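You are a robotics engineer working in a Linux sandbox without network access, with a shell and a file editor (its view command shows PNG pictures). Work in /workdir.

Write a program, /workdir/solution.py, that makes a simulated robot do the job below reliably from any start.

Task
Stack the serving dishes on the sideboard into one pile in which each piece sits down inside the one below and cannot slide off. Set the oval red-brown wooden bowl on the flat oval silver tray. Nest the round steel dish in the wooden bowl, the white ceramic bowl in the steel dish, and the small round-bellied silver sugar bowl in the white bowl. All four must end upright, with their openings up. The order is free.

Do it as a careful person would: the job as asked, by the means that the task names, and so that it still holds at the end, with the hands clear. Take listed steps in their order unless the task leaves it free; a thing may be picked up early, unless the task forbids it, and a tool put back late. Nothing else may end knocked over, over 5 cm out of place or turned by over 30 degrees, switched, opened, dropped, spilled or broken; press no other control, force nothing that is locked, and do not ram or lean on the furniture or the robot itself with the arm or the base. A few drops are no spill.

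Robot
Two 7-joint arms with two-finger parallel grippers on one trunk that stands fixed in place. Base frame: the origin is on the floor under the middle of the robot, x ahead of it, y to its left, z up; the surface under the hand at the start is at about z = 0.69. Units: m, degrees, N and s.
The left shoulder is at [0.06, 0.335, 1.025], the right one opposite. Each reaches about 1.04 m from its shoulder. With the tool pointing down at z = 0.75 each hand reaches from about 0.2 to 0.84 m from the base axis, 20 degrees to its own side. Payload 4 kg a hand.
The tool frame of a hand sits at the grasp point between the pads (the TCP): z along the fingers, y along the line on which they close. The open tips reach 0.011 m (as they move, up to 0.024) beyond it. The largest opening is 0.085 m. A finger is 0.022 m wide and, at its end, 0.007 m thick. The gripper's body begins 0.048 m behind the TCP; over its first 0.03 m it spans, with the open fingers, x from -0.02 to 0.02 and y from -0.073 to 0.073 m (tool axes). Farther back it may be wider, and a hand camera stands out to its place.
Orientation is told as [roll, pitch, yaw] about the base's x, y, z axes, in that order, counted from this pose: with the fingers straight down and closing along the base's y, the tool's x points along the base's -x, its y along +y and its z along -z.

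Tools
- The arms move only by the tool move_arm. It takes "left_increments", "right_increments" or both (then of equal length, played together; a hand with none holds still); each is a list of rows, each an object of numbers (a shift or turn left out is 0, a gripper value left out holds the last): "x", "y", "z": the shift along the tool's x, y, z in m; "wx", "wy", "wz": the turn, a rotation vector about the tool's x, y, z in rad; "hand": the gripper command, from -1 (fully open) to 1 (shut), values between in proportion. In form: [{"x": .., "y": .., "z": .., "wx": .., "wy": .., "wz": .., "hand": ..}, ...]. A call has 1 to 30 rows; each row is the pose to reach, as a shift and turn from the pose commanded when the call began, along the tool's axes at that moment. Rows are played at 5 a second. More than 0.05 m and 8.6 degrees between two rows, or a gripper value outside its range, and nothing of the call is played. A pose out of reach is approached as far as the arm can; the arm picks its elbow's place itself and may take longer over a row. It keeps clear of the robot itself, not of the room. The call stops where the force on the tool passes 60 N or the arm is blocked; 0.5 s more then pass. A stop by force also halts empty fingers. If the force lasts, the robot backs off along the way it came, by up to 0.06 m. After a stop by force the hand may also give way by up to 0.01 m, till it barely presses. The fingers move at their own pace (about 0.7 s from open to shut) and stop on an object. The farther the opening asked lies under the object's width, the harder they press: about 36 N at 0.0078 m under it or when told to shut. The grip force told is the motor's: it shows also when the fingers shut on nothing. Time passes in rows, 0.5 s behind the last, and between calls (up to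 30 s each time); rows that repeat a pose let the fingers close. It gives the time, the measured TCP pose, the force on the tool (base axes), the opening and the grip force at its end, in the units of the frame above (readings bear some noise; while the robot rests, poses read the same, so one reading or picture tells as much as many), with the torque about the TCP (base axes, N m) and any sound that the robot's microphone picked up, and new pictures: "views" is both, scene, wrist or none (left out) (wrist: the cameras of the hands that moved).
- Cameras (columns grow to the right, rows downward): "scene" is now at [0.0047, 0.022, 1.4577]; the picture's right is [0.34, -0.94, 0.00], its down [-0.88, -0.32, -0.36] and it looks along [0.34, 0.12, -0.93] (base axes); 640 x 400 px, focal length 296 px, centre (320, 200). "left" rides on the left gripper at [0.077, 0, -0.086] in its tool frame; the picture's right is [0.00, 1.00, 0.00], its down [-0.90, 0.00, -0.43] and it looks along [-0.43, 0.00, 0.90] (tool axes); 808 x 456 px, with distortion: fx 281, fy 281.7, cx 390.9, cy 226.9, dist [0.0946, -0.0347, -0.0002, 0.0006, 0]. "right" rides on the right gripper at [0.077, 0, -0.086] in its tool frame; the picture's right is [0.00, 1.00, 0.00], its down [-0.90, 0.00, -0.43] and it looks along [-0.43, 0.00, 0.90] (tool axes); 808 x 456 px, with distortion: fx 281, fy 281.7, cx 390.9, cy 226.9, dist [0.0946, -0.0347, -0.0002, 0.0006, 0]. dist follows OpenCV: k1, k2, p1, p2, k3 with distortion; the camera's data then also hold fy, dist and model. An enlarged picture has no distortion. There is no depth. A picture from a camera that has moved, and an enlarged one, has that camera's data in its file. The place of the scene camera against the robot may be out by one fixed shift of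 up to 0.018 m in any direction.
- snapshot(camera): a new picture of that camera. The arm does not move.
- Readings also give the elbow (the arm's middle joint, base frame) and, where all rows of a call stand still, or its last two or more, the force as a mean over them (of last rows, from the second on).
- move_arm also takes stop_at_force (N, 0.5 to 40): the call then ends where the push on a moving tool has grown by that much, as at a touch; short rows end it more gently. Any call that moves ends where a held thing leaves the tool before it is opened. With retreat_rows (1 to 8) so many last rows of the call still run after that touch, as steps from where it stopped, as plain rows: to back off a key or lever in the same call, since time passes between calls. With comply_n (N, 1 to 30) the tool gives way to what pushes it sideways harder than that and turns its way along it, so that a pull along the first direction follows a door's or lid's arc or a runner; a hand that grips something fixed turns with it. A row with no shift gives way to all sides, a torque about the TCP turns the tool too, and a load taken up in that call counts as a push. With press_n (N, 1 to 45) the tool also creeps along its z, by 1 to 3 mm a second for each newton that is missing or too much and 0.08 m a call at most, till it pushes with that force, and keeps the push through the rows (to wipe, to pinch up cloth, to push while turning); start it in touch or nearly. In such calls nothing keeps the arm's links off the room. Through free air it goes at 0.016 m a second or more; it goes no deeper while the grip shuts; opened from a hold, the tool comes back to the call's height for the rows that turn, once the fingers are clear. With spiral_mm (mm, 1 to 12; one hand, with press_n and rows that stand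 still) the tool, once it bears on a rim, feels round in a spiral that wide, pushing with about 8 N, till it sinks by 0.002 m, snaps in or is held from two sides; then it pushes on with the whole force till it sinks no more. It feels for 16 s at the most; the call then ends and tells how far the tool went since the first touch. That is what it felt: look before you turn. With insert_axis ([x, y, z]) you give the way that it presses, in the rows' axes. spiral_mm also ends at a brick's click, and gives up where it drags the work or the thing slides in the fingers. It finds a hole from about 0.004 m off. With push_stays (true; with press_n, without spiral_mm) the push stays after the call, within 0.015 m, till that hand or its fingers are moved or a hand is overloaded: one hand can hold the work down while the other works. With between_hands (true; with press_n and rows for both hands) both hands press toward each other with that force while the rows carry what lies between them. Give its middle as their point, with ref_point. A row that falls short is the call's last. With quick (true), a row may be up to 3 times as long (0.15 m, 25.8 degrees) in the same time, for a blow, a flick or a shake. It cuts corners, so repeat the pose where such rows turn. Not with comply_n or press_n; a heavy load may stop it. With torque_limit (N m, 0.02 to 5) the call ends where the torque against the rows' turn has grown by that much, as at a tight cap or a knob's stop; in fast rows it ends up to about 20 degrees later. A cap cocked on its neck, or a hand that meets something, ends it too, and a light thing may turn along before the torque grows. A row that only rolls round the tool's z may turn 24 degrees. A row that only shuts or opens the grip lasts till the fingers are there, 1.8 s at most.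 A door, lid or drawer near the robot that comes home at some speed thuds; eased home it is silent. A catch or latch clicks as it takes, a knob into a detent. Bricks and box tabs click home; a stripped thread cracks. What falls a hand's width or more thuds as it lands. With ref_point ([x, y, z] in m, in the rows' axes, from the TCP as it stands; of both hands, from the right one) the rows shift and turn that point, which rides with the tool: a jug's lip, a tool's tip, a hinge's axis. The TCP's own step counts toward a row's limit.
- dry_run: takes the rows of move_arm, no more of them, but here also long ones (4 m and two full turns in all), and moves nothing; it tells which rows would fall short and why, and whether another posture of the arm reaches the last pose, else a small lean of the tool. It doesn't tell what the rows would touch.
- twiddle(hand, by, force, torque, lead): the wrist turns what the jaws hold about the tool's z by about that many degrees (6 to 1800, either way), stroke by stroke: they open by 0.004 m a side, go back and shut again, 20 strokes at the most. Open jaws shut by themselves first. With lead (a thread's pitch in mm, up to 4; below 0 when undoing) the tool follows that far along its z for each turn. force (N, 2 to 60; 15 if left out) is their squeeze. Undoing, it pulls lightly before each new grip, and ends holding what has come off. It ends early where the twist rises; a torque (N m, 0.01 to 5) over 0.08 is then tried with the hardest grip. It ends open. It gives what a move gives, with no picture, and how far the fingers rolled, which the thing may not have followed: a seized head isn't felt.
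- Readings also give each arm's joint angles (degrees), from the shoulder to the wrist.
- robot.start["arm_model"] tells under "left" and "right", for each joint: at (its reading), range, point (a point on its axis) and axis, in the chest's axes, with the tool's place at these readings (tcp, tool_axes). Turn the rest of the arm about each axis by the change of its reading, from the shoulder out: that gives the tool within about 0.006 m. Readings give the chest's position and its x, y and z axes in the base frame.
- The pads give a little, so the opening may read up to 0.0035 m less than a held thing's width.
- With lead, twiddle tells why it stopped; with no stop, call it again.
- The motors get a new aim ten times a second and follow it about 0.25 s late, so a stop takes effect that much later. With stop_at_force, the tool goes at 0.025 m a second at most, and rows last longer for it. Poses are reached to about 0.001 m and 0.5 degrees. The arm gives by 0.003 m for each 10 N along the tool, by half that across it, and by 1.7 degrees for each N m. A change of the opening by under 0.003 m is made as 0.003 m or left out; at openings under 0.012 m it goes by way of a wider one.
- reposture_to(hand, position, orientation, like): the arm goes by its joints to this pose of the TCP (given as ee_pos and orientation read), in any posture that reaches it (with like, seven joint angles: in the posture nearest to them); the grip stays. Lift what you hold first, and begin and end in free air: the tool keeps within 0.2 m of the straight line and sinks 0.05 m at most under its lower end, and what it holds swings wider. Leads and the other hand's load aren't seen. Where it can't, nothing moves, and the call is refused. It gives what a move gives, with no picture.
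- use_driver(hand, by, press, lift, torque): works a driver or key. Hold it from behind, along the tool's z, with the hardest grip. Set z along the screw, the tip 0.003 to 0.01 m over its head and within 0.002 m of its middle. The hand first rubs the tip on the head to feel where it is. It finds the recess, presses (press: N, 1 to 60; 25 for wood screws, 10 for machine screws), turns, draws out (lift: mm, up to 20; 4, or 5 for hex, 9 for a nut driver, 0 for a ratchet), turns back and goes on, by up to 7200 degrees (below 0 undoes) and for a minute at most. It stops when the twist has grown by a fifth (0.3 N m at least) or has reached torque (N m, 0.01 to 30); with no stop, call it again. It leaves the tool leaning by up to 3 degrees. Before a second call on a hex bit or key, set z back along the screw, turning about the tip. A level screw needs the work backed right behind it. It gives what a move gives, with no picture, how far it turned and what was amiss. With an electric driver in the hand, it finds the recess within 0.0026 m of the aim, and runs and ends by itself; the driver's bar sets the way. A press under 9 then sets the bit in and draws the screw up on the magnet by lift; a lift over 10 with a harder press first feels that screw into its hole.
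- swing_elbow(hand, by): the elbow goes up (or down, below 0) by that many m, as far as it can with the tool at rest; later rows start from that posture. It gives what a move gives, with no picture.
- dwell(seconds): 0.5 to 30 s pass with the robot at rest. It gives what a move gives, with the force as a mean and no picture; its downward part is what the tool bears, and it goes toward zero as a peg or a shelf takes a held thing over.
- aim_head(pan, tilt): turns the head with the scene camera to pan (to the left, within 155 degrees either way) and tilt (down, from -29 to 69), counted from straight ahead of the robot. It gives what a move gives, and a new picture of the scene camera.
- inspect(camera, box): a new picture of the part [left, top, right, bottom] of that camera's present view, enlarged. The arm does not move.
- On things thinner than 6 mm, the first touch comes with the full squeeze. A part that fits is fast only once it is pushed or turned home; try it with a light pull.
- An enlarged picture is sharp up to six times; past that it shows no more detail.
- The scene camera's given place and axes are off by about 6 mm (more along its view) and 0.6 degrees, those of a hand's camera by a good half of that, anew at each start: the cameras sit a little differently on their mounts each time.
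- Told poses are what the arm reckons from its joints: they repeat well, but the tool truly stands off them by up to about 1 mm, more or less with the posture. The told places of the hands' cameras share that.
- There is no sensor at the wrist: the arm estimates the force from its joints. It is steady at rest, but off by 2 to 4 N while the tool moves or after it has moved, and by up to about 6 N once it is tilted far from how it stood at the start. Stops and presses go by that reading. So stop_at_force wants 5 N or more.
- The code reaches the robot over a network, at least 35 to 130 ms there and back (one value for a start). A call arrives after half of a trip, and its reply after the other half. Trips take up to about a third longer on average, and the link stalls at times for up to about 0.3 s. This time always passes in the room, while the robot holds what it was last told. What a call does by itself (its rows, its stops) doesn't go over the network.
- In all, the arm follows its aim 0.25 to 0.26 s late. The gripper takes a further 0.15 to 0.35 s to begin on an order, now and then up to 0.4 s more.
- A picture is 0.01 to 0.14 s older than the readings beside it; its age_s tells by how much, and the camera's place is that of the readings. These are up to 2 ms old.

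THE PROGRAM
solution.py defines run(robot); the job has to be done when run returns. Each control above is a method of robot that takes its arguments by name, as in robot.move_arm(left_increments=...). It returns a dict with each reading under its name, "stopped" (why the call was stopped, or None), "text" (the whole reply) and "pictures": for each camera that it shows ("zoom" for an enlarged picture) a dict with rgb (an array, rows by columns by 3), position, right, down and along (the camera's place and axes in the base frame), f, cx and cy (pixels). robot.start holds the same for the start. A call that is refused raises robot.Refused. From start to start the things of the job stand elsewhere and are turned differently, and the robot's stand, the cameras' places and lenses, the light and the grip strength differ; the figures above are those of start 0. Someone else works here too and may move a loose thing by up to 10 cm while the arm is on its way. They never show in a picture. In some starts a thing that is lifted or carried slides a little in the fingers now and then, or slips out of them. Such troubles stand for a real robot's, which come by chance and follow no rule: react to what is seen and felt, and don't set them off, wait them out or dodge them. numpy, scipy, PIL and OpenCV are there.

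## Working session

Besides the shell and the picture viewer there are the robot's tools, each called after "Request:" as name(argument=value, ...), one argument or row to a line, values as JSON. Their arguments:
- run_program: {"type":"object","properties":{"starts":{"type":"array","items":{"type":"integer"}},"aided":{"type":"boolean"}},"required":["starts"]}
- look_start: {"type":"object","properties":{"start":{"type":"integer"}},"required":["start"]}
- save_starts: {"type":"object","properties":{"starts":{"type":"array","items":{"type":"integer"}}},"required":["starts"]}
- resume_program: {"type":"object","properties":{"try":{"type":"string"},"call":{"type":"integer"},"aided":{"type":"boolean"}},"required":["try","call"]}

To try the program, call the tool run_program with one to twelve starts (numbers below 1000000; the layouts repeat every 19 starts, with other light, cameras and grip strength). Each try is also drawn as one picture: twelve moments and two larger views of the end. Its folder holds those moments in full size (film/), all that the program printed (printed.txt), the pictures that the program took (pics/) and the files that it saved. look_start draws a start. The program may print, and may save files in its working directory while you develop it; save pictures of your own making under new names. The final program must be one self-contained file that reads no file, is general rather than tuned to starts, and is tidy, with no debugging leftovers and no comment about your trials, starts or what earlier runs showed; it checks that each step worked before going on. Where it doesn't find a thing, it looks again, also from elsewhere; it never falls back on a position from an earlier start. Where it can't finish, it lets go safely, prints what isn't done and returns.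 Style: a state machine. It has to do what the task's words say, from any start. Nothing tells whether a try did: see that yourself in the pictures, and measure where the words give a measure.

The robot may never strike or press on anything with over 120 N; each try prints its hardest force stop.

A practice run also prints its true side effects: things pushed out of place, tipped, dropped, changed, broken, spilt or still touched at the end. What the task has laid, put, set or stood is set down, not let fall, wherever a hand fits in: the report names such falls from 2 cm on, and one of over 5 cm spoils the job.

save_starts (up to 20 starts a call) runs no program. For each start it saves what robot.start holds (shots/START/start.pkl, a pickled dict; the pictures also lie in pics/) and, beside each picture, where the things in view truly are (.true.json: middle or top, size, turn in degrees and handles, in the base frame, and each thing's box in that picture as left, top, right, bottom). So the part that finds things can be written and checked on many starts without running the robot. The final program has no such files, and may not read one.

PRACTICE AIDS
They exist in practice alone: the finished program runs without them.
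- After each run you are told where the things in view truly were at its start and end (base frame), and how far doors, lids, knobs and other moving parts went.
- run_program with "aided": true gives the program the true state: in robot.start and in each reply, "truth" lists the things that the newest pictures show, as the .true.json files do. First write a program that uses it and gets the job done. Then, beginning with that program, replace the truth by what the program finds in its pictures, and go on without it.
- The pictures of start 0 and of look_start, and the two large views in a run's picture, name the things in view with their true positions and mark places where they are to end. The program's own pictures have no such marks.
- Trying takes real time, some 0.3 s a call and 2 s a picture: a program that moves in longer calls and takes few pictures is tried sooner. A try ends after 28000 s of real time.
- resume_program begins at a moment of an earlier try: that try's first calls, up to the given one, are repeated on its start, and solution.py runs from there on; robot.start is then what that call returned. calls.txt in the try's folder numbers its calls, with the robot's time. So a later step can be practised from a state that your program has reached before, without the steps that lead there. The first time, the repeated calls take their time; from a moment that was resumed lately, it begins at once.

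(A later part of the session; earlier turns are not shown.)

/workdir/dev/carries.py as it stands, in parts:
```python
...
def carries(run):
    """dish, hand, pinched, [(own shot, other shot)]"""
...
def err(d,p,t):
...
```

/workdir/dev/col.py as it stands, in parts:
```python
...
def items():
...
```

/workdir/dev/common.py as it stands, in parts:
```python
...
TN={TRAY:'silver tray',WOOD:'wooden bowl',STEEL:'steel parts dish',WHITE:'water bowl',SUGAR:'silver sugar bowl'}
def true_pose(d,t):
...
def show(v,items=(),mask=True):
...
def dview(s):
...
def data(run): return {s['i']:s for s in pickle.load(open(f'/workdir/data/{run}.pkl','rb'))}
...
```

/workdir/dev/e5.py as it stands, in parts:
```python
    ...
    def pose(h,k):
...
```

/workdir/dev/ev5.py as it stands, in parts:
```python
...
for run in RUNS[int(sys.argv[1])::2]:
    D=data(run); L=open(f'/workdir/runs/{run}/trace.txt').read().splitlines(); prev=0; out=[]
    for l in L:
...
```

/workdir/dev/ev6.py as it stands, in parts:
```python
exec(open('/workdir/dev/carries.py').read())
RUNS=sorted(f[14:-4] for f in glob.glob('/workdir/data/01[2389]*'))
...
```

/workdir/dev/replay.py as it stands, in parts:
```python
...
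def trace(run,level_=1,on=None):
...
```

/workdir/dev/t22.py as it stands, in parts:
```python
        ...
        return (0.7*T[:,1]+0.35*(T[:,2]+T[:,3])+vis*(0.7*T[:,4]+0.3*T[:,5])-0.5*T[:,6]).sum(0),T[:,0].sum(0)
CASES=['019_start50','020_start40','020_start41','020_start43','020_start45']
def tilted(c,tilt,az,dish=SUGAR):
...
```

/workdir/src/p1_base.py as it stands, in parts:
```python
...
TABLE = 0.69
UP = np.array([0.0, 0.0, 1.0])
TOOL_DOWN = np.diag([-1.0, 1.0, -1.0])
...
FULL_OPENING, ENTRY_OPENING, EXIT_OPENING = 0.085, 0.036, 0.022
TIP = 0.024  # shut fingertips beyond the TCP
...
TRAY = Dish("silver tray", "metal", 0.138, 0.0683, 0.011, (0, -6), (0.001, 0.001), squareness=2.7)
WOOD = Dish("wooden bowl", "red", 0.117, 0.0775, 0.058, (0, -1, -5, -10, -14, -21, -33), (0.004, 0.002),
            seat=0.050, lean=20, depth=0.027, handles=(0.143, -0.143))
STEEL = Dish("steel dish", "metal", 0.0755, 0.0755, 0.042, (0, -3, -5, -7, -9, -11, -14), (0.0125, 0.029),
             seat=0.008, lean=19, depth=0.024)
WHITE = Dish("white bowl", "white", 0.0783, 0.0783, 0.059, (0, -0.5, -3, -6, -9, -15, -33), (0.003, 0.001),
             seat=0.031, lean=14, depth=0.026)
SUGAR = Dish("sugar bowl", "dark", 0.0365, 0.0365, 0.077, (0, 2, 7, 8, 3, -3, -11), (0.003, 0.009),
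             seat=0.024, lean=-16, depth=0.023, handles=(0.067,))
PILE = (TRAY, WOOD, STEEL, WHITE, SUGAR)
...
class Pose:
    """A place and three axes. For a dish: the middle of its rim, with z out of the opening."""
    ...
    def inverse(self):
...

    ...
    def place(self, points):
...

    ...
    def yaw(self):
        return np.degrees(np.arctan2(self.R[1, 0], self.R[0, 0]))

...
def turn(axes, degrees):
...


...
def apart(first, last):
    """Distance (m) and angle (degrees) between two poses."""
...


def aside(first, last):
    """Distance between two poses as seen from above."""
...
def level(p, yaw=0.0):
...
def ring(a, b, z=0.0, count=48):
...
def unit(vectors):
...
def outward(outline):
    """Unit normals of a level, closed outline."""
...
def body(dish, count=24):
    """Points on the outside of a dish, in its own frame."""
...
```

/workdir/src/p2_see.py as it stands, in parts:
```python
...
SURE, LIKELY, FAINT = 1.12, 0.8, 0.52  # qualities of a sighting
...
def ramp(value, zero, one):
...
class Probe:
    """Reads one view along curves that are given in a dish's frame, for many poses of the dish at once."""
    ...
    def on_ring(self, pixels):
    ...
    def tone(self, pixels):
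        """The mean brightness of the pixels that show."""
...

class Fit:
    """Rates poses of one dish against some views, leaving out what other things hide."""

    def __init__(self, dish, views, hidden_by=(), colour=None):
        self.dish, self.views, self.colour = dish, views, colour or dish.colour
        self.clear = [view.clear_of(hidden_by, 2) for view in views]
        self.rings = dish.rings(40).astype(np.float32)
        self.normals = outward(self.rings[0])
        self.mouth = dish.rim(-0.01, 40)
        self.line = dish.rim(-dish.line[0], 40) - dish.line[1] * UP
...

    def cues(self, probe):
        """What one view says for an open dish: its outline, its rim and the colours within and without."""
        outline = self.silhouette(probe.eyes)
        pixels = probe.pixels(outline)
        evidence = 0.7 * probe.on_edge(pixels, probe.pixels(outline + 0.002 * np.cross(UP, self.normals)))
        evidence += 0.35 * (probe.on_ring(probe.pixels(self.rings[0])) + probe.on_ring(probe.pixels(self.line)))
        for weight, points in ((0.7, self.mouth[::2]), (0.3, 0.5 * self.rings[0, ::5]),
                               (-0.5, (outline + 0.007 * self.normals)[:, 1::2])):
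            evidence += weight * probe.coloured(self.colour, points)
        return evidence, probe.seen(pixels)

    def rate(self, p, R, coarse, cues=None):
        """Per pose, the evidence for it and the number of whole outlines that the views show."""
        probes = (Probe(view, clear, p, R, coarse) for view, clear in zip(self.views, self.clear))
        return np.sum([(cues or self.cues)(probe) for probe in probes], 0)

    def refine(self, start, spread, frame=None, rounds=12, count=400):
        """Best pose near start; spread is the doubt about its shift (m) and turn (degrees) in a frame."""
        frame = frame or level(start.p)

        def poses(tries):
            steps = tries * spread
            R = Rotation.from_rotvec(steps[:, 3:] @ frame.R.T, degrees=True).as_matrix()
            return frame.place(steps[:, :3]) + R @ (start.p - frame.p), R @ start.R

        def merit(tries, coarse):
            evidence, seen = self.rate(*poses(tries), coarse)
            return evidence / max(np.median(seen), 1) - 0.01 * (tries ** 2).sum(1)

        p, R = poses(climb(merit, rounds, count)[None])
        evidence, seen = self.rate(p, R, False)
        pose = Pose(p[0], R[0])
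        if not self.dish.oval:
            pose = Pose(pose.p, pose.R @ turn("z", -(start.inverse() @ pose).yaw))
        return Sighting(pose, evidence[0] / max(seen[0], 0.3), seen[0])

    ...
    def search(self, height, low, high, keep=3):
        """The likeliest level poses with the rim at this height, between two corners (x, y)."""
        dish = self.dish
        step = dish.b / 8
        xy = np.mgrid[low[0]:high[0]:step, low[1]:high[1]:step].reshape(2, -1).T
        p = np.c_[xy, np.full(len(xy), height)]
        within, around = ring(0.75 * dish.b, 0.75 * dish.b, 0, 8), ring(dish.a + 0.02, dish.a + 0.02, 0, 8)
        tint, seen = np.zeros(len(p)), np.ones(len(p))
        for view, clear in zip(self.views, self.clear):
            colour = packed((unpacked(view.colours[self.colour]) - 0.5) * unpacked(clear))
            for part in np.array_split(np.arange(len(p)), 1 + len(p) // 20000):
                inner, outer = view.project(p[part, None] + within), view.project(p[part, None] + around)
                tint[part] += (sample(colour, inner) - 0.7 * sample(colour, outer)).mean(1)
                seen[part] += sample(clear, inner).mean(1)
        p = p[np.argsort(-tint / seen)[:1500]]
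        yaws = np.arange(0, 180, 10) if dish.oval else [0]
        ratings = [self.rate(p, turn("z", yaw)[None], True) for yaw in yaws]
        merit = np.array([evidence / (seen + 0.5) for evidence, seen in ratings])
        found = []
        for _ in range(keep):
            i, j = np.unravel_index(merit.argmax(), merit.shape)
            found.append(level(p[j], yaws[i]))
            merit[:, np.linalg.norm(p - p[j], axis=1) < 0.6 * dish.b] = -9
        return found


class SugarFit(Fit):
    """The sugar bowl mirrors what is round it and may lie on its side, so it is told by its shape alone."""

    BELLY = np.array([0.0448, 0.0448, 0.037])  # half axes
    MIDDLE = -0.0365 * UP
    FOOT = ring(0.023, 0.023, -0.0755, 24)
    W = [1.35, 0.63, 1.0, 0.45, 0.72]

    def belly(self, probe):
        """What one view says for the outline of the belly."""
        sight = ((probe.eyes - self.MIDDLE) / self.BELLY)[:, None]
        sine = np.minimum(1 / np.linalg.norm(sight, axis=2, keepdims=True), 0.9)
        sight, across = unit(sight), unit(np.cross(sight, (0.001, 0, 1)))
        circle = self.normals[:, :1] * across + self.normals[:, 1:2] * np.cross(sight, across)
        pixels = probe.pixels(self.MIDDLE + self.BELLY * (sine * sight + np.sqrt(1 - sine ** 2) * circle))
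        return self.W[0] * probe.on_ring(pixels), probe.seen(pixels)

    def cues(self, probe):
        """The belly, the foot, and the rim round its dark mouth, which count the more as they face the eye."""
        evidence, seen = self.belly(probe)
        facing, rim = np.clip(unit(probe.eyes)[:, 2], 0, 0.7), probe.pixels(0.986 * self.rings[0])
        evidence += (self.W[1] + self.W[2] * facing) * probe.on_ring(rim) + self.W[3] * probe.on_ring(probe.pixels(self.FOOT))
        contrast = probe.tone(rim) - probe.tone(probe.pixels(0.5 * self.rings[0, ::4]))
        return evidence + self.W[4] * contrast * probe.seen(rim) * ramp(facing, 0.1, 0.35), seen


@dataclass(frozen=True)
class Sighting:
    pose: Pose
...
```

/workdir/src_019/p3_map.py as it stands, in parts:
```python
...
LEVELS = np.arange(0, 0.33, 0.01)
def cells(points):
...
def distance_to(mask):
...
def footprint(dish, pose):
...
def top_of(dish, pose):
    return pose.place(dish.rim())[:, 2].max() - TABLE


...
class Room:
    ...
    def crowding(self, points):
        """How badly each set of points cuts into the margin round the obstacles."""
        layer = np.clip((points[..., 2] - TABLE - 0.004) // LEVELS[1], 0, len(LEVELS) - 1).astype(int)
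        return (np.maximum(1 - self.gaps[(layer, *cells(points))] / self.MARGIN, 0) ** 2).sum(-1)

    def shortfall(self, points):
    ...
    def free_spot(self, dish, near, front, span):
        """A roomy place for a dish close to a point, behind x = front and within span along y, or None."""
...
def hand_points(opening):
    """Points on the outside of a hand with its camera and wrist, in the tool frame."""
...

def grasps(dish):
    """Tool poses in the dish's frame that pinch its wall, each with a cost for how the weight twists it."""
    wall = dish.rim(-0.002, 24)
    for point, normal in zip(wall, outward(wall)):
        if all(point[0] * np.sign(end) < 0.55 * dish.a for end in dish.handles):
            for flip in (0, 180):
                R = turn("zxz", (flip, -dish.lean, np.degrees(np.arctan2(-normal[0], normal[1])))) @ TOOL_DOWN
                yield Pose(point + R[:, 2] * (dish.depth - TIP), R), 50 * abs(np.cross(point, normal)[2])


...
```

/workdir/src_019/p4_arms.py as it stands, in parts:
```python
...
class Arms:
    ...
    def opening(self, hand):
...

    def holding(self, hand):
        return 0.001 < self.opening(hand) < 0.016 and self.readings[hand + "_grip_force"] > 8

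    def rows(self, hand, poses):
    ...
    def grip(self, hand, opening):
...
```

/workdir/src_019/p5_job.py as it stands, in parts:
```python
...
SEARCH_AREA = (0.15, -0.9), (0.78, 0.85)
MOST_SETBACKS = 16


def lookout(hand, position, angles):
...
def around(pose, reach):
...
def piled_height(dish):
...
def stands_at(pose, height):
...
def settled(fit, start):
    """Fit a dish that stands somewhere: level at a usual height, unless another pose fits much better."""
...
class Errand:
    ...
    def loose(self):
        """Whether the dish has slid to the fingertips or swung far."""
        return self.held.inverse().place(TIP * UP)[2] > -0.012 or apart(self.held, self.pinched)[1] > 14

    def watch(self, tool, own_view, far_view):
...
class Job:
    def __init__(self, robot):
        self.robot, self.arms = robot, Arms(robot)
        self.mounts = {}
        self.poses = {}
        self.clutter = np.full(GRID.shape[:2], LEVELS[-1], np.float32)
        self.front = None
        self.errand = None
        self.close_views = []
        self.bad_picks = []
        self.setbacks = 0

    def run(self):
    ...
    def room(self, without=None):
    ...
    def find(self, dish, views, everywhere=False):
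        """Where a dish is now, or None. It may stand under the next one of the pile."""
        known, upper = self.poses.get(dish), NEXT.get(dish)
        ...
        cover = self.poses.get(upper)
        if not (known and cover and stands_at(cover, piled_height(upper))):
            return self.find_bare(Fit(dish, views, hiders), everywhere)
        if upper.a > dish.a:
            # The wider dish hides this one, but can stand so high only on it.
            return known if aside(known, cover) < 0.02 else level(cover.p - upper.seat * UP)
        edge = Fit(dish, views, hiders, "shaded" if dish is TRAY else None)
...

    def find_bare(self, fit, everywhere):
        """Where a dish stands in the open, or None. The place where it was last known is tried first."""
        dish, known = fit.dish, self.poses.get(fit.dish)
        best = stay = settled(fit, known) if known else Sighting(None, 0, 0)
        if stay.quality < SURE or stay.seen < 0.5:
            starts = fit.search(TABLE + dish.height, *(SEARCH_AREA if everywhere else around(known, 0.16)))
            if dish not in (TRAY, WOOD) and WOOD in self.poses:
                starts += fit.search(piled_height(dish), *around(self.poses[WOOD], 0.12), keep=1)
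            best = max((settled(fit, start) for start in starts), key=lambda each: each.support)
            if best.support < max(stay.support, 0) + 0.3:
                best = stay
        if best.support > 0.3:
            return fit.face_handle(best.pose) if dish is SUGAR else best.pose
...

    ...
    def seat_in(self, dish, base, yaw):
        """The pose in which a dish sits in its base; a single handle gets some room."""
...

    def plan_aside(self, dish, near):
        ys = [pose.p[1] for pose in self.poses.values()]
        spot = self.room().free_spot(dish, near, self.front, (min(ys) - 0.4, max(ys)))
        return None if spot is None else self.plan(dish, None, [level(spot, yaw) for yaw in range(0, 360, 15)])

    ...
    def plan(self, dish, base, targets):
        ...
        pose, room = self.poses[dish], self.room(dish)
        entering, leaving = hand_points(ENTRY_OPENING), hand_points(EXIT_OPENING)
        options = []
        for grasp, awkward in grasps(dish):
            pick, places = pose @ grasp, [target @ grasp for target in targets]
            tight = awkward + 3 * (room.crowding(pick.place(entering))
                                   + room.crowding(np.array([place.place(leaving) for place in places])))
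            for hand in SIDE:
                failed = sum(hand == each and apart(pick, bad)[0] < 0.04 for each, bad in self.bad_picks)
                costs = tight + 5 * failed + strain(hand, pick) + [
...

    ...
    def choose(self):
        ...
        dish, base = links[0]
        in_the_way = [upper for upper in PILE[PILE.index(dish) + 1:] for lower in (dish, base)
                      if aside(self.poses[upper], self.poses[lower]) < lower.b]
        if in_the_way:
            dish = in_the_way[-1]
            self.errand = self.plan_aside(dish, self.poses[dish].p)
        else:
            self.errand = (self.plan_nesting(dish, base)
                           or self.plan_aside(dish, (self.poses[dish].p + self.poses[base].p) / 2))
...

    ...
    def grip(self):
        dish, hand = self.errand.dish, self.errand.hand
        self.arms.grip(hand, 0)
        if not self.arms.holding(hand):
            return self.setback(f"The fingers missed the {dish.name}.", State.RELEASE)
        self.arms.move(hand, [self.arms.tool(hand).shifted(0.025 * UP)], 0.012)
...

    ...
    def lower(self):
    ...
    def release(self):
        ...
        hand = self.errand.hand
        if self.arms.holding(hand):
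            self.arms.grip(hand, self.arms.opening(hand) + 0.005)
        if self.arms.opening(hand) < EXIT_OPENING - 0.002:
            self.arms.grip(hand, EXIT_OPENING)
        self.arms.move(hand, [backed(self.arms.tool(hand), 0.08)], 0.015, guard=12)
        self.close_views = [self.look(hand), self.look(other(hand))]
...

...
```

```bash
cd /workdir; python - <<'E'
s=open('src/p2_see.py').read()
a=s.index('class SugarFit(Fit):'); b=s.index('@dataclass(frozen=True)\nclass Sighting')
s=s[:a]+s[b:]
s=s.replace('''class Fit:
''','''def belly_cues(probe):
    """What one view says for the outline of the sugar bowl's belly, and how much of that shows."""
    half_axes, middle, circle = np.array([0.0448, 0.0448, 0.037]), -0.0365 * UP, ring(1, 1, 0, 40)
    sight = ((probe.eyes - middle) / half_axes)[:, None]
    sine = np.minimum(1 / np.linalg.norm(sight, axis=2, keepdims=True), 0.9)
    sight, across = unit(sight), unit(np.cross(sight, (0.001, 0, 1)))
    around_sight = circle[:, :1] * across + circle[:, 1:2] * np.cross(sight, across)
    pixels = probe.pixels(middle + half_axes * (sine * sight + np.sqrt(1 - sine ** 2) * around_sight))
    return 1.35 * probe.on_ring(pixels), probe.seen(pixels)


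def lying_cues(probe):
    """The same for a sugar bowl on its side: its belly, its foot, and its bright rim round the dark mouth."""
    evidence, seen = belly_cues(probe)
    rim, mouth, foot = (probe.pixels(ring(radius, radius, z, 40))
                        for radius, z in ((0.036, 0), (0.018, 0), (0.023, -0.0755)))
    facing = np.clip(unit(probe.eyes)[:, 2], 0, 0.7)
    contrast = (probe.tone(rim) - probe.tone(mouth)) * probe.seen(rim) * ramp(facing, 0.1, 0.35)
    return evidence + (0.63 + facing) * probe.on_ring(rim) + 0.45 * probe.on_ring(foot) + 0.72 * contrast, seen


def peaks(p, merit, keep, spacing):
    """The indices of the best few of some points that lie well apart."""
    found = []
    for _ in range(keep):
        found.append(merit.argmax())
        merit = np.where(np.linalg.norm(p - p[found[-1]], axis=1) < spacing, -np.inf, merit)
    return found


class Fit:
''')
s=s.replace('''    def cues(self, probe):
        """What one view says for an open dish: its outline, its rim and the colours within and without."""''','''    def standing_cues(self, probe):
        """What one view says for a dish that opens upward: its outline, its rim and the colours within and without."""''')
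s=s.replace('''    def rate(self, p, R, coarse, cues=None):
        """Per pose, the evidence for it and the number of whole outlines that the views show."""
        probes = (Probe(view, clear, p, R, coarse) for view, clear in zip(self.views, self.clear))
        return np.sum([(cues or self.cues)(probe) for probe in probes], 0)
''','''    def rate(self, cues, p, R, coarse):
        """Per pose, the evidence for it and the number of whole outlines that the views show."""
        return np.sum([cues(Probe(view, clear, p, R, coarse)) for view, clear in zip(self.views, self.clear)], 0)
''')
s=s.replace('''        frame = frame or level(start.p)
''','''        frame = frame or level(start.p)
        cues = lying_cues if self.dish is SUGAR and start.tilt > 15 else self.standing_cues
''')
s=s.replace("self.rate(*poses(tries), coarse)","self.rate(cues, *poses(tries), coarse)").replace("self.rate(p, R, False)","self.rate(cues, p, R, False)")
a=s.index('        ratings = [self.rate(p, turn'); b=s.index('@dataclass(frozen=True)\nclass Sighting')
s=s[:a]+'''        ratings = [self.rate(self.standing_cues, p, turn("z", yaw)[None], True) for yaw in yaws]
        merit = np.array([evidence / (seen + 0.5) for evidence, seen in ratings])
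        return [level(p[i], yaws[merit[:, i].argmax()]) for i in peaks(p, merit.max(0), keep, 0.6 * dish.b)]

    def search_belly(self, low, high):
        """Level poses of the sugar bowl with the belly where it likely is, however the bowl lies."""
        grid = np.mgrid[low[0]:high[0]:0.006, low[1]:high[1]:0.006, 0:0.06:0.016]
        p = grid.reshape(3, -1).T + (TABLE + SUGAR.height) * UP
        parts = np.array_split(p, 1 + len(p) // 3000)
        evidence, seen = np.hstack([self.rate(belly_cues, part, np.eye(3)[None], True) for part in parts])
        return [level(p[i]) for i in peaks(p, evidence / (seen + 0.5), 3, 0.025)]

    def topple(self, upright):
        """The best pose of a dish that leans or lies about where an upright pose has it."""
        tilt, rise = (55, 0) if self.dish is SUGAR else (28, 0.012)
        down = self.dish.height / 2 * UP
        middle, spread = upright.p - down + rise * UP, np.repeat([0.007, 10], 3)
        starts = [Pose(middle, Rotation.from_rotvec(axis, degrees=True).as_matrix() @ upright.R) @ level(down)
                  for axis in ring(tilt, tilt, 0, 12)]
        rough = [self.refine(start, spread, level(middle), rounds=9, count=200) for start in starts]
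        return self.refine(max(rough, key=lambda each: each.support).pose, 0.4 * spread)


'''+s[b:]
open('src/p2_see.py','w').write(s)
E
cd dev; cat > ev7.py <<'E'
exec(open('/workdir/dev/carries.py').read())
import re
C=[]
for run in ['019_start50']+['020_start%d'%i for i in (39,40,41,43,44,45)]:
    D=data(run); ks=sorted(D); seen=set()
    for l in open(f'/workdir/runs/{run}/trace.txt'):
        m=re.match(r'\s*(\d+)\s+\d+s (SURVEY|SWEEP)',l)
        if not m: continue
        end=max(k for k in ks if k<=int(m[1])); n=ks.index(end); use=ks[n-9:n+1] if m[2]=='SWEEP' else ks[n-3:n+1]
        for d in PILE[1:]:
            t=D[end]['truth'][TN[d]]; key=(d,m[2],t['tilt'])
            if t['tilt']>=8 and t['centre'][2]>.69 and key not in seen: seen.add(key); C.append((run,m[2],use,d))
for run,kind,use,d in C[int(sys.argv[1])::2]:
    D=data(run); tr=D[use[-1]]['truth']; t=tr[TN[d]]; V=[dview(D[i]) for i in use]
    hid=[true_pose(e,tr[TN[e]]).place(body(e)) for e in PILE[PILE.index(d)+1:]]
    f=Fit(d,V,hid); k=level(np.array(t['centre'])+(0.03,-0.05,0)); t0=time.time()
    starts=f.search(TABLE+d.height,*around(k,0.16))+(f.search(piled_height(d),*around(true_pose(WOOD,tr[TN[WOOD]]),0.12),keep=1) if d is not WOOD else [])
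    S=sorted((settled(f,s) for s in starts),key=lambda s:-s.support); t1=time.time()
    T=[f.topple(s) for s in (f.search_belly(*around(k,0.25)) if d is SUGAR else [s2 for s2 in starts])]
    fmt=lambda s:'q%.2f/%.1f t%.0f e%.0f'%(s.quality,s.seen,s.pose.tilt,np.linalg.norm(err(d,s.pose,t)))
    print(run[-2:],use[-1],kind,d.name[:5],'tilt',t['tilt'],'| now',fmt(S[0]),'| topple',' ; '.join(map(fmt,T)),'| %.0fs'%(time.time()-t1),flush=True)
E
time (python ev7.py 0 >o1.txt & python ev7.py 1 > o2.txt; wait); sort o1.txt o2.txt
```

```text
39 114 SURVEY steel tilt 24 | now q1.58/3.9 t23 e1 | topple q1.58/3.9 t23 e1 ; q0.73/4.0 t25 e48 ; q1.58/3.9 t23 e1 ; q1.58/3.9 t23 e1 | 7s
39 179 SURVEY steel tilt 22 | now q1.16/1.6 t12 e7 | topple q1.06/1.8 t26 e18 ; q0.69/3.5 t58 e197 ; q0.72/1.4 t26 e53 ; q1.21/1.6 t17 e2 | 7s
39 208 SURVEY steel tilt 21 | now q1.60/2.8 t19 e1 | topple q1.60/2.8 t20 e2 ; q1.60/2.8 t19 e1 ; q0.69/2.8 t63 e183 ; q1.61/2.8 t20 e1 | 7s
39 299 SURVEY steel tilt 13 | now q1.02/1.1 t0 e29 | topple q1.23/1.1 t27 e12 ; q0.78/2.8 t62 e192 ; q1.13/1.3 t16 e44 ; q0.96/1.6 t16 e27 | 7s
39 299 SURVEY white tilt 13 | now q1.61/3.5 t12 e1 | topple q1.15/3.6 t11 e25 ; q1.61/3.5 t12 e1 ; q1.36/3.5 t5 e10 ; q1.60/3.5 t12 e1 | 8s
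39 325 SWEEP steel tilt 13 | now q0.81/2.4 t0 e27 | topple q0.95/2.6 t14 e37 ; q0.68/6.2 t60 e189 ; q0.62/6.1 t63 e202 ; q0.76/2.7 t13 e23 | 18s
39 325 SWEEP white tilt 13 | now q1.53/6.1 t12 e2 | topple q1.52/6.1 t13 e1 ; q1.32/6.4 t11 e10 ; q0.90/6.3 t22 e39 ; q1.53/6.1 t13 e1 | 18s
40 121 SURVEY steel tilt 28 | now q1.41/4.0 t26 e0 | topple q1.43/4.0 t26 e0 ; q0.72/3.1 t61 e182 ; q0.73/2.9 t63 e175 ; q0.68/3.3 t55 e296 | 8s
40 121 SURVEY woode tilt 15 | now q1.16/3.0 t0 e17 | topple q1.56/2.7 t16 e2 ; q1.50/2.8 t17 e4 ; q1.04/3.1 t9 e24 | 6s
40 205 SURVEY steel tilt 11 | now q1.61/2.3 t10 e1 | topple q1.61/2.3 t10 e1 ; q1.57/2.3 t11 e1 ; q0.64/2.0 t15 e94 ; q1.59/2.3 t10 e2 | 7s
40 205 SURVEY white tilt 9 | now q1.58/3.7 t9 e1 | topple q1.06/3.9 t13 e30 ; q0.84/3.7 t16 e125 ; q0.83/3.7 t32 e38 ; q1.58/3.7 t9 e2 | 7s
40 261 SURVEY sugar tilt 60 | now q0.66/2.5 t0 e271 | topple q0.62/3.1 t55 e209 ; q0.95/2.8 t53 e18 ; q0.86/2.6 t54 e54 | 7s
40 287 SWEEP sugar tilt 60 | now q0.33/4.1 t0 e268 | topple q1.08/5.0 t60 e7 ; q1.08/5.0 t60 e7 ; q0.47/6.4 t49 e193 | 16s
41 115 SURVEY steel tilt 9 | now q1.11/4.0 t0 e6 | topple q1.46/4.0 t8 e0 ; q0.68/3.5 t60 e174 ; q1.46/4.0 t8 e0 ; q0.72/4.0 t67 e103 | 7s
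41 144 SURVEY steel tilt 8 | now q0.90/3.5 t0 e6 | topple q1.13/3.5 t7 e1 ; q0.64/3.4 t21 e165 ; q0.90/3.5 t19 e14 ; q0.51/3.8 t25 e60 | 7s
41 207 SURVEY steel tilt 19 | now q1.01/1.5 t0 e9 | topple q1.18/1.8 t19 e1 ; q0.87/2.1 t36 e24 ; q0.71/1.0 t14 e91 ; q1.17/1.8 t12 e11 | 7s
41 207 SURVEY white tilt 12 | now q1.61/3.9 t12 e1 | topple q0.87/4.0 t13 e32 ; q1.61/3.9 t12 e1 ; q0.76/4.0 t43 e59 ; q1.61/3.9 t12 e1 | 7s
41 266 SURVEY sugar tilt 55 | now q0.65/3.6 t0 e142 | topple q1.53/4.0 t53 e6 ; q1.53/4.0 t53 e6 ; q0.71/2.8 t63 e225 | 6s
41 291 SWEEP sugar tilt 55 | now q0.35/6.5 t0 e137 | topple q1.31/6.5 t53 e7 ; q1.08/6.7 t34 e23 ; q1.31/6.5 t53 e7 | 16s
43 118 SURVEY steel tilt 29 | now q1.10/3.9 t20 e11 | topple q1.43/3.9 t28 e1 ; q0.73/1.8 t22 e209 ; q1.42/3.9 t28 e1 ; q0.38/2.5 t18 e352 | 7s
43 259 SURVEY sugar tilt 59 | now q0.58/3.6 t0 e157 | topple q1.42/4.0 t59 e7 ; q1.47/4.0 t59 e5 ; q1.25/4.0 t40 e29 | 7s
43 285 SWEEP sugar tilt 59 | now q0.38/6.2 t0 e193 | topple q1.24/6.5 t59 e5 ; q1.11/6.4 t58 e5 ; q0.74/6.6 t59 e28 | 17s
44 161 SURVEY steel tilt 9 | now q1.30/3.6 t0 e3 | topple q1.50/3.5 t8 e3 ; q0.70/3.2 t19 e181 ; q1.30/3.5 t12 e7 ; q1.50/3.5 t8 e3 | 8s
44 161 SURVEY white tilt 42 | now q0.95/3.7 t24 e27 | topple q1.34/3.7 t41 e3 ; q1.36/3.7 t41 e3 ; q1.37/3.7 t41 e3 ; q0.48/3.3 t19 e169 | 8s
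44 232 SURVEY steel tilt 11 | now q0.95/1.4 t0 e24 | topple q1.19/1.1 t7 e7 ; q0.71/3.1 t30 e178 ; q0.72/1.3 t33 e52 ; q0.87/1.7 t7 e39 | 8s
45 135 SURVEY steel tilt 40 | now q0.58/3.9 t0 e29 | topple q1.44/3.8 t40 e1 ; q1.44/3.8 t40 e1 ; q0.72/3.8 t31 e26 ; q0.67/3.5 t60 e281 | 8s
45 159 SWEEP steel tilt 40 | now q0.92/6.4 t25 e21 | topple q1.50/6.5 t40 e2 ; q0.66/6.6 t63 e217 ; q1.49/6.6 t40 e2 ; q0.23/5.8 t40 e168 | 18s
45 209 SURVEY steel tilt 10 | now q1.35/3.4 t10 e1 | topple q1.35/3.4 t10 e1 ; q0.69/4.0 t70 e226 ; q1.34/3.4 t11 e1 ; q0.30/3.7 t37 e196 | 8s
45 238 SURVEY steel tilt 9 | now q0.92/3.1 t0 e6 | topple q1.22/3.1 t10 e2 ; q0.93/3.0 t23 e21 ; q0.61/4.0 t32 e214 ; q0.30/3.9 t33 e187 | 8s
45 396 SURVEY steel tilt 23 | now q1.31/1.7 t23 e3 | topple q1.31/1.7 t23 e4 ; q0.77/0.9 t28 e90 ; q0.63/3.7 t60 e211 ; q1.31/1.7 t23 e4 | 7s
45 396 SURVEY white tilt 16 | now q1.63/3.9 t16 e1 | topple q1.63/3.9 t16 e1 ; q0.82/4.0 t13 e41 ; q0.97/3.9 t48 e33 ; q1.63/3.9 t16 e1 | 8s
45 471 SWEEP steel tilt 23 | now q1.57/5.8 t22 e1 | topple q1.58/5.8 t23 e1 ; q1.57/5.8 t22 e1 ; q1.58/5.8 t22 e1 ; q1.58/5.8 t23 e1 | 19s
45 632 SURVEY sugar tilt 29 | now q0.65/2.7 t0 e246 | topple q0.67/3.4 t86 e170 ; q0.66/3.8 t38 e163 ; q1.31/2.9 t28 e6 | 7s
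45 658 SWEEP sugar tilt 29 | now q0.65/5.0 t0 e11 | topple q1.75/5.0 t27 e3 ; q0.64/5.9 t87 e170 ; q0.65/5.2 t27 e169 | 16s
50 176 SURVEY sugar tilt 60 | now q0.62/2.4 t0 e163 | topple q0.76/3.0 t31 e159 ; q0.79/2.8 t54 e174 ; q0.78/3.0 t29 e153 | 6s
50 201 SWEEP sugar tilt 60 | now q0.42/3.5 t0 e160 | topple q0.66/6.5 t31 e169 ; q0.56/6.4 t46 e176 ; q0.71/6.5 t23 e161 | 14s
real	3m56.278s
user	7m30.664s
sys	0m1.792s
```

```bash
cd /workdir; python - <<'E'
def edit(path,*pairs):
    s=open(path).read()
    for a,b in pairs:
        assert s.count(a)==1,(path,a,s.count(a))
        s=s.replace(a,b)
    open(path,'w').write(s)
edit('src/p1_base.py',
("np.arctan2(self.R[1, 0], self.R[0, 0])","np.arctan2(self.R[1, 0] - self.R[0, 1], self.R[0, 0] + self.R[1, 1])"))
edit('src/p2_see.py',
('''"""The indices of the best few of some points that lie well apart."""''','''"""The indices of the best few of some points that lie well apart as seen from above."""'''),
("np.linalg.norm(p - p[found[-1]], axis=1)","np.linalg.norm((p - p[found[-1]])[:, :2], axis=1)"),
("peaks(p, evidence / (seen + 0.5), 3, 0.025)","peaks(p, evidence / (seen + 0.5), 6, 0.03)"))
edit('src/p3_map.py',
("return pose.place(dish.rim())[:, 2].max() - TABLE","return pose.place(body(dish))[:, 2].max() - TABLE"),
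('''        """How badly each set of points cuts into the margin round the obstacles."""
        layer = np.clip((points[..., 2] - TABLE - 0.004) // LEVELS[1], 0, len(LEVELS) - 1).astype(int)
        return (np.maximum(1 - self.gaps[(layer, *cells(points))] / self.MARGIN, 0) ** 2).sum(-1)
''','''        """How badly each set of points cuts into the margin round the obstacles, or into the sideboard."""
        height = points[..., 2] - TABLE - 0.004
        layer = np.clip(height // LEVELS[1], 0, len(LEVELS) - 1).astype(int)
        beside = 1 - self.gaps[(layer, *cells(points))] / self.MARGIN
        return (np.maximum(beside, 0) ** 2 + np.maximum(-height / 0.002, 0) ** 2).sum(-1)
'''),
('''def grasps(dish):
    """Tool poses in the dish's frame that pinch its wall, each with a cost for how the weight twists it."""
    wall = dish.rim(-0.002, 24)
    for point, normal in zip(wall, outward(wall)):
        if all(point[0] * np.sign(end) < 0.55 * dish.a for end in dish.handles):
            for flip in (0, 180):
                R = turn("zxz", (flip, -dish.lean, np.degrees(np.arctan2(-normal[0], normal[1])))) @ TOOL_DOWN
                yield Pose(point + R[:, 2] * (dish.depth - TIP), R), 50 * abs(np.cross(point, normal)[2])
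''','''def grasps(dish, slants):
    """Tool poses in the dish's frame that pinch its wall, slanted along it, each with a cost for a poor hold."""
    wall = dish.rim(-0.002, 24)
    for (point, normal), flip, slant in product(zip(wall, outward(wall)), (0, 180), slants):
        if all(point[0] * np.sign(end) < 0.55 * dish.a for end in dish.handles):
            heading = np.degrees(np.arctan2(-normal[0], normal[1]))
            R = turn("xz", (-dish.lean, heading)) @ turn("zy", (flip, slant)) @ TOOL_DOWN
            tool = Pose(point + R[:, 2] * (dish.depth * np.cos(np.radians(slant)) - TIP), R)
            yield tool, 50 * abs(np.cross(point, normal)[2]) + (slant / 25) ** 2
'''))
edit('src/p4_arms.py',
('''    def holding(self, hand):
        return 0.001 < self.opening(hand) < 0.016 and self.readings[hand + "_grip_force"] > 8
''','''    def squeezing(self, hand):
        return self.opening(hand) > 0.001 and self.readings[hand + "_grip_force"] > 8

    def holding(self, hand):
        """Whether the fingers pinch one wall and no more."""
        return self.squeezing(hand) and self.opening(hand) < 0.016
'''))
edit('src/p5_job.py',
('''        return self.held.inverse().place(TIP * UP)[2] > -0.012 or apart(self.held, self.pinched)[1] > 14
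''','''        planned, now = (each.inverse().place(TIP * UP)[2] for each in (self.pinched, self.held))
        return now > planned + 0.012 or apart(self.held, self.pinched)[1] > 14
'''),
('''        if not (known and cover and stands_at(cover, piled_height(upper))):
            return self.find_bare(Fit(dish, views, hiders), everywhere)
''','''        if not (known and cover and stands_at(cover, piled_height(upper))):
            covered = known and cover and aside(known, cover) < 0.05 and cover.p[2] > known.p[2]
            return self.find_bare(Fit(dish, views, hiders), everywhere) or (known if covered else None)
'''),
('''        best = stay = settled(fit, known) if known else Sighting(None, 0, 0)
        if stay.quality < SURE or stay.seen < 0.5:
''','''        best = stay = settled(fit, known) if known else Sighting(None, 0, 0)
        if stay.quality < SURE or stay.seen < 0.5:
'''),
('''            best = max((settled(fit, start) for start in starts), key=lambda each: each.support)
            if best.support < max(stay.support, 0) + 0.3:
                best = stay
''','''            ranked = sorted((settled(fit, start) for start in starts), key=lambda each: -each.support)
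            if ranked[0].support > max(stay.support, 0) + 0.3:
                best = ranked[0]
            if dish in self.handled and best.quality < SURE + 0.1:
                places = fit.search_belly(*around(known, 0.22)) if dish is SUGAR else [each.pose for each in ranked[:2]]
                fallen = max(map(fit.topple, places), key=lambda each: each.support)
                if fallen.support > max(best.support, 0.4) + 0.4 and fallen.pose.tilt > 6:
                    best = fallen
'''),
('''        self.bad_picks = []
''','''        self.bad_picks = []
        self.handled = []
'''),
("spot = self.room().free_spot(","spot = self.room(dish).free_spot("),
('''        entering, leaving = hand_points(ENTRY_OPENING), hand_points(EXIT_OPENING)
        options = []
        for grasp, awkward in grasps(dish):
''','''        entering, leaving = hand_points(ENTRY_OPENING), hand_points(EXIT_OPENING)
        slants = (0,)
        if pose.tilt > LYING:
            slants = (0, 25, -25, 50, -50)
            entering, leaving = (np.vstack([points, points - 0.06 * UP]) for points in (entering, leaving))
        options = []
        for grasp, awkward in grasps(dish, slants):
'''),
('''        in_the_way = [upper for upper in PILE[PILE.index(dish) + 1:] for lower in (dish, base)
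                      if aside(self.poses[upper], self.poses[lower]) < lower.b]
        if in_the_way:
            dish = in_the_way[-1]
            self.errand = self.plan_aside(dish, self.poses[dish].p)
        else:
''','''        if hindrance := self.hindrance(dish, base):
            dish = hindrance
            self.errand = self.plan_aside(dish, self.poses[dish].p)
        else:
'''),
('''    def plan_aside(self, dish, near):
''','''    def hindrance(self, dish, base):
        """The dish that has to be stood on the sideboard before this one can be nested, or None."""
        pose, seat = self.poses[dish], self.seat_in(dish, base, self.poses[base].yaw)
        needed = footprint(dish, pose) | footprint(dish, seat) | footprint(base, self.poses[base])
        for upper in PILE[:PILE.index(dish):-1]:
            if (footprint(upper, self.poses[upper]) & needed).sum() > 8:
                return upper
        if aside(pose, seat) > base.b:
            return dish if pose.tilt > LYING else None
        return dish if self.handled[-2:] == [dish, dish] else None

    def plan_aside(self, dish, near):
'''),
('''        self.arms.grip(hand, 0)
        if not self.arms.holding(hand):
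''','''        self.handled.append(dish)
        self.arms.grip(hand, 0)
        if not self.arms.holding(hand):
'''),
('''        if self.arms.holding(hand):
            self.arms.grip(hand, self.arms.opening(hand) + 0.005)
        if self.arms.opening(hand) < EXIT_OPENING - 0.002:
            self.arms.grip(hand, EXIT_OPENING)
''','''        width = self.arms.opening(hand)
        if self.arms.squeezing(hand):
            self.arms.grip(hand, width + 0.005)
            self.arms.grip(hand, max(EXIT_OPENING, width + 0.012))
        elif width < EXIT_OPENING - 0.002:
            self.arms.grip(hand, EXIT_OPENING)
'''),
('MOST_SETBACKS = 16\n','MOST_SETBACKS = 16\nLYING = 35  # tilt from which a dish counts as fallen over\n'))
E
sed -n 425,440p runs/020_start45/calls.txt | head -0; python dev/calls.py 020_start45 432 438 'steel parts dish' | cut -c1-200
cd dev; cat > t26.py <<'E'
from common import *
for k,tr in (T.items() if isinstance(T,dict) else enumerate(T)):
    tr=tr if isinstance(tr,dict) else {t['name']:t for t in tr}
    P={d:true_pose(d,tr[TN[d]]) for d in PILE}
    seat=level(P[TRAY].p,P[TRAY].yaw); zone=footprint(WOOD,P[WOOD])|footprint(WOOD,seat)|footprint(TRAY,P[TRAY])
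    print(k,[round(float(distance_to(zone)[footprint(d,P[d])].min())*1000) for d in PILE[2:]],round(float(distance_to(footprint(STEEL,P[STEEL]))[footprint(WHITE,P[WHITE])].min())*1000),end=' | ')
E
python t26.py
```

```text
432 snapshot right | [0.328, 0.218, 0.74] yaw -76.0 tilt 23
433 move_arm right 16 rows t963.2 pos[0.291, 0.153, 0.734] ori[40.0, 11.0, -29.0] F[0.7, 1.5, 0.0] w0.0365 gf0.0  | [0.331, 0.22, 0.739] yaw -75.0 tilt 13
434 snapshot right | [0.331, 0.22, 0.739] yaw -75.0 tilt 13
435 move_arm right 3 rows t969.5 pos[0.292, 0.153, 0.733] ori[39.0, 11.0, -29.0] F[-0.7, 0.7, -3.0] w0.0227 gf34.5  | [0.335, 0.22, 0.743] yaw -79.0 tilt 19
436 move_arm right 9 rows t973.5 pos[0.277, 0.103, 0.793] ori[39.0, 11.0, -29.0] F[0.8, -0.7, -6.6] w0.0227 gf35.2  | [0.321, 0.17, 0.802] yaw -79.0 tilt 18
437 snapshot right | [0.321, 0.17, 0.802] yaw -79.0 tilt 18
438 snapshot left | [0.321, 0.17, 0.802] yaw -79.0 tilt 18
0 [58, 161, 35] 95 | 1 [75, 221, 98] 65 | 2 [105, 212, 50] 95 | 3 [132, 212, 105] 70 | 4 [20, 196, 29] 82 | 5 [80, 183, 56] 60 | 6 [275, 189, 22] 122 | 7 [130, 252, 151] 90 | 8 [174, 126, 72] 69 | 9 [87, 234, 170] 43 | 10 [192, 214, 45] 109 | 11 [118, 241, 15] 136 | 12 [148, 224, 122] 100 | 13 [45, 161, 145] 29 | 14 [65, 151, 50] 35 | 15 [89, 214, 102] 85 | 16 [95, 197, 39] 47 | 17 [45, 137, 36] 35 | 18 [45, 227, 96] 31 | 
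```

```bash
cd /workdir && wc -l src/*.py dev/hook.py dev/fault.py && cat src/p1_base.py && cat dev/build.sh
```

```text
  154 src/p1_base.py
  389 src/p2_see.py
  181 src/p3_map.py
   69 src/p4_arms.py
  467 src/p5_job.py
   79 dev/hook.py
   27 dev/fault.py
 1366 total
"""Stack the serving dishes: tray, wooden bowl, steel dish, white bowl, sugar bowl.

The hand cameras find each dish by fitting its rim to the pictures. A state machine then
builds the pile from the bottom up, one dish at a time, and checks every step.
"""
from copy import copy
from dataclasses import dataclass
from enum import Enum, auto
from itertools import combinations, product

import cv2
import numpy as np
from scipy.spatial.transform import Rotation

TABLE = 0.69
UP = np.array([0.0, 0.0, 1.0])
TOOL_DOWN = np.diag([-1.0, 1.0, -1.0])
SIDE = {"left": 1.0, "right": -1.0}
FULL_OPENING, ENTRY_OPENING, EXIT_OPENING = 0.085, 0.036, 0.022
TIP = 0.024  # shut fingertips beyond the TCP
WRIST = 0.31  # middle of the wrist behind the TCP


# ---------------------------------------------------------------- dishes and poses

@dataclass(frozen=True)
class Dish:
    name: str
    colour: str
    a: float  # outer half axes of the rim
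    b: float
    height: float
    profile: tuple  # how far the outside stands out from the rim, at even steps down to the foot, in mm
    line: tuple  # a second line that shows inside: how far in from the rim and how far under it
    seat: float = 0.0  # height of the rim over the rim of the dish below, when nested
    lean: float = 0.0  # outward lean of fingers that pinch the wall, in degrees
    depth: float = 0.0  # how far the fingertips go below the rim
    handles: tuple = ()  # where handles end on the x axis
    squareness: float = 2.0  # exponent of the rim's outline

    @property
    def oval(self):
        return self.a != self.b

    @property
    def span(self):
        return max([self.a, *self.handles])

    def rim(self, grow=0.0, count=48):
        points = ring(1, 1, 0, count)
        points /= np.linalg.norm(points, self.squareness, axis=1, keepdims=True)
        return points * (self.a + grow, self.b + grow, 0)

    def rings(self, count):
        """The outside of the dish as rings from the rim down."""
        depths = np.linspace(0, self.height, len(self.profile))
        return np.array([self.rim(grow / 1000, count) - depth * UP for grow, depth in zip(self.profile, depths)])


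TRAY = Dish("silver tray", "metal", 0.138, 0.0683, 0.011, (0, -6), (0.001, 0.001), squareness=2.7)
WOOD = Dish("wooden bowl", "red", 0.117, 0.0775, 0.058, (0, -1, -5, -10, -14, -21, -33), (0.004, 0.002),
            seat=0.050, lean=20, depth=0.027, handles=(0.143, -0.143))
STEEL = Dish("steel dish", "metal", 0.0755, 0.0755, 0.042, (0, -3, -5, -7, -9, -11, -14), (0.0125, 0.029),
             seat=0.008, lean=19, depth=0.024)
WHITE = Dish("white bowl", "white", 0.0783, 0.0783, 0.059, (0, -0.5, -3, -6, -9, -15, -33), (0.003, 0.001),
             seat=0.031, lean=14, depth=0.026)
SUGAR = Dish("sugar bowl", "dark", 0.0365, 0.0365, 0.077, (0, 2, 7, 8, 3, -3, -11), (0.003, 0.009),
             seat=0.024, lean=-16, depth=0.023, handles=(0.067,))
PILE = (TRAY, WOOD, STEEL, WHITE, SUGAR)
NEXT = dict(zip(PILE, PILE[1:]))


@dataclass(frozen=True)
class Pose:
    """A place and three axes. For a dish: the middle of its rim, with z out of the opening."""
    p: np.ndarray
    R: np.ndarray

    def __matmul__(self, other):
        return Pose(self.p + self.R @ other.p, self.R @ other.R)

    def inverse(self):
        return Pose(-self.R.T @ self.p, self.R.T)

    def shifted(self, by):
        return Pose(self.p + by, self.R)

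    def place(self, points):
        return points @ self.R.T + self.p

    @property
    def yaw(self):
        return np.degrees(np.arctan2(self.R[1, 0] - self.R[0, 1], self.R[0, 0] + self.R[1, 1]))

    @property
    def tilt(self):
        return np.degrees(np.arccos(np.clip(self.R[2, 2], -1, 1)))


def other(hand):
    return "left" if hand == "right" else "right"


def turn(axes, degrees):
    return Rotation.from_euler(axes, degrees, degrees=True).as_matrix()


def wrapped(degrees, period=360):
    return (degrees + period / 2) % period - period / 2


def between(first, last, share):
    change = Rotation.from_matrix(last.R @ first.R.T).as_rotvec()
    return Pose(first.p + share * (last.p - first.p), Rotation.from_rotvec(share * change).as_matrix() @ first.R)


def apart(first, last):
    """Distance (m) and angle (degrees) between two poses."""
    return np.linalg.norm(last.p - first.p), np.degrees(Rotation.from_matrix(last.R @ first.R.T).magnitude())


def aside(first, last):
    """Distance between two poses as seen from above."""
    return np.linalg.norm((last.p - first.p)[:2])


def level(p, yaw=0.0):
    return Pose(np.asarray(p, float), turn("z", yaw))


def ring(a, b, z=0.0, count=48):
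    t = np.linspace(0, 2 * np.pi, count, endpoint=False)
    return np.c_[a * np.cos(t), b * np.sin(t), np.full(count, z)]


def unit(vectors):
    return vectors / np.linalg.norm(vectors, axis=-1, keepdims=True)


def outward(outline):
    """Unit normals of a level, closed outline."""
    return unit(np.cross(np.roll(outline, -1, 0) - np.roll(outline, 1, 0), UP))


def body(dish, count=24):
    """Points on the outside of a dish, in its own frame."""
    return dish.rings(count)[::min(3, len(dish.profile) - 1)].reshape(-1, 3)


def handles(dish):
    """Points on a dish's flat tabs or on its loop of a handle."""
    ys, zs = ((-0.018, 0, 0.018), (-0.004,)) if dish.oval else ((0,), (-0.015, -0.035))
    return np.array([[x, y, z] for end in dish.handles for x in np.linspace(end, 0.85 * end, 3)
                     for y in ys for z in zs]).reshape(-1, 3)
#!/bin/bash
cd /workdir; cat src/p[1-5]_*.py > solution.py; [ "$1" = final ] || cat dev/hook.py >> solution.py; [ "$1" = fault ] && cat dev/fault.py >> solution.py; python3 -c "import ast;ast.parse(open('/workdir/solution.py').read())"; wc -l solution.py
```

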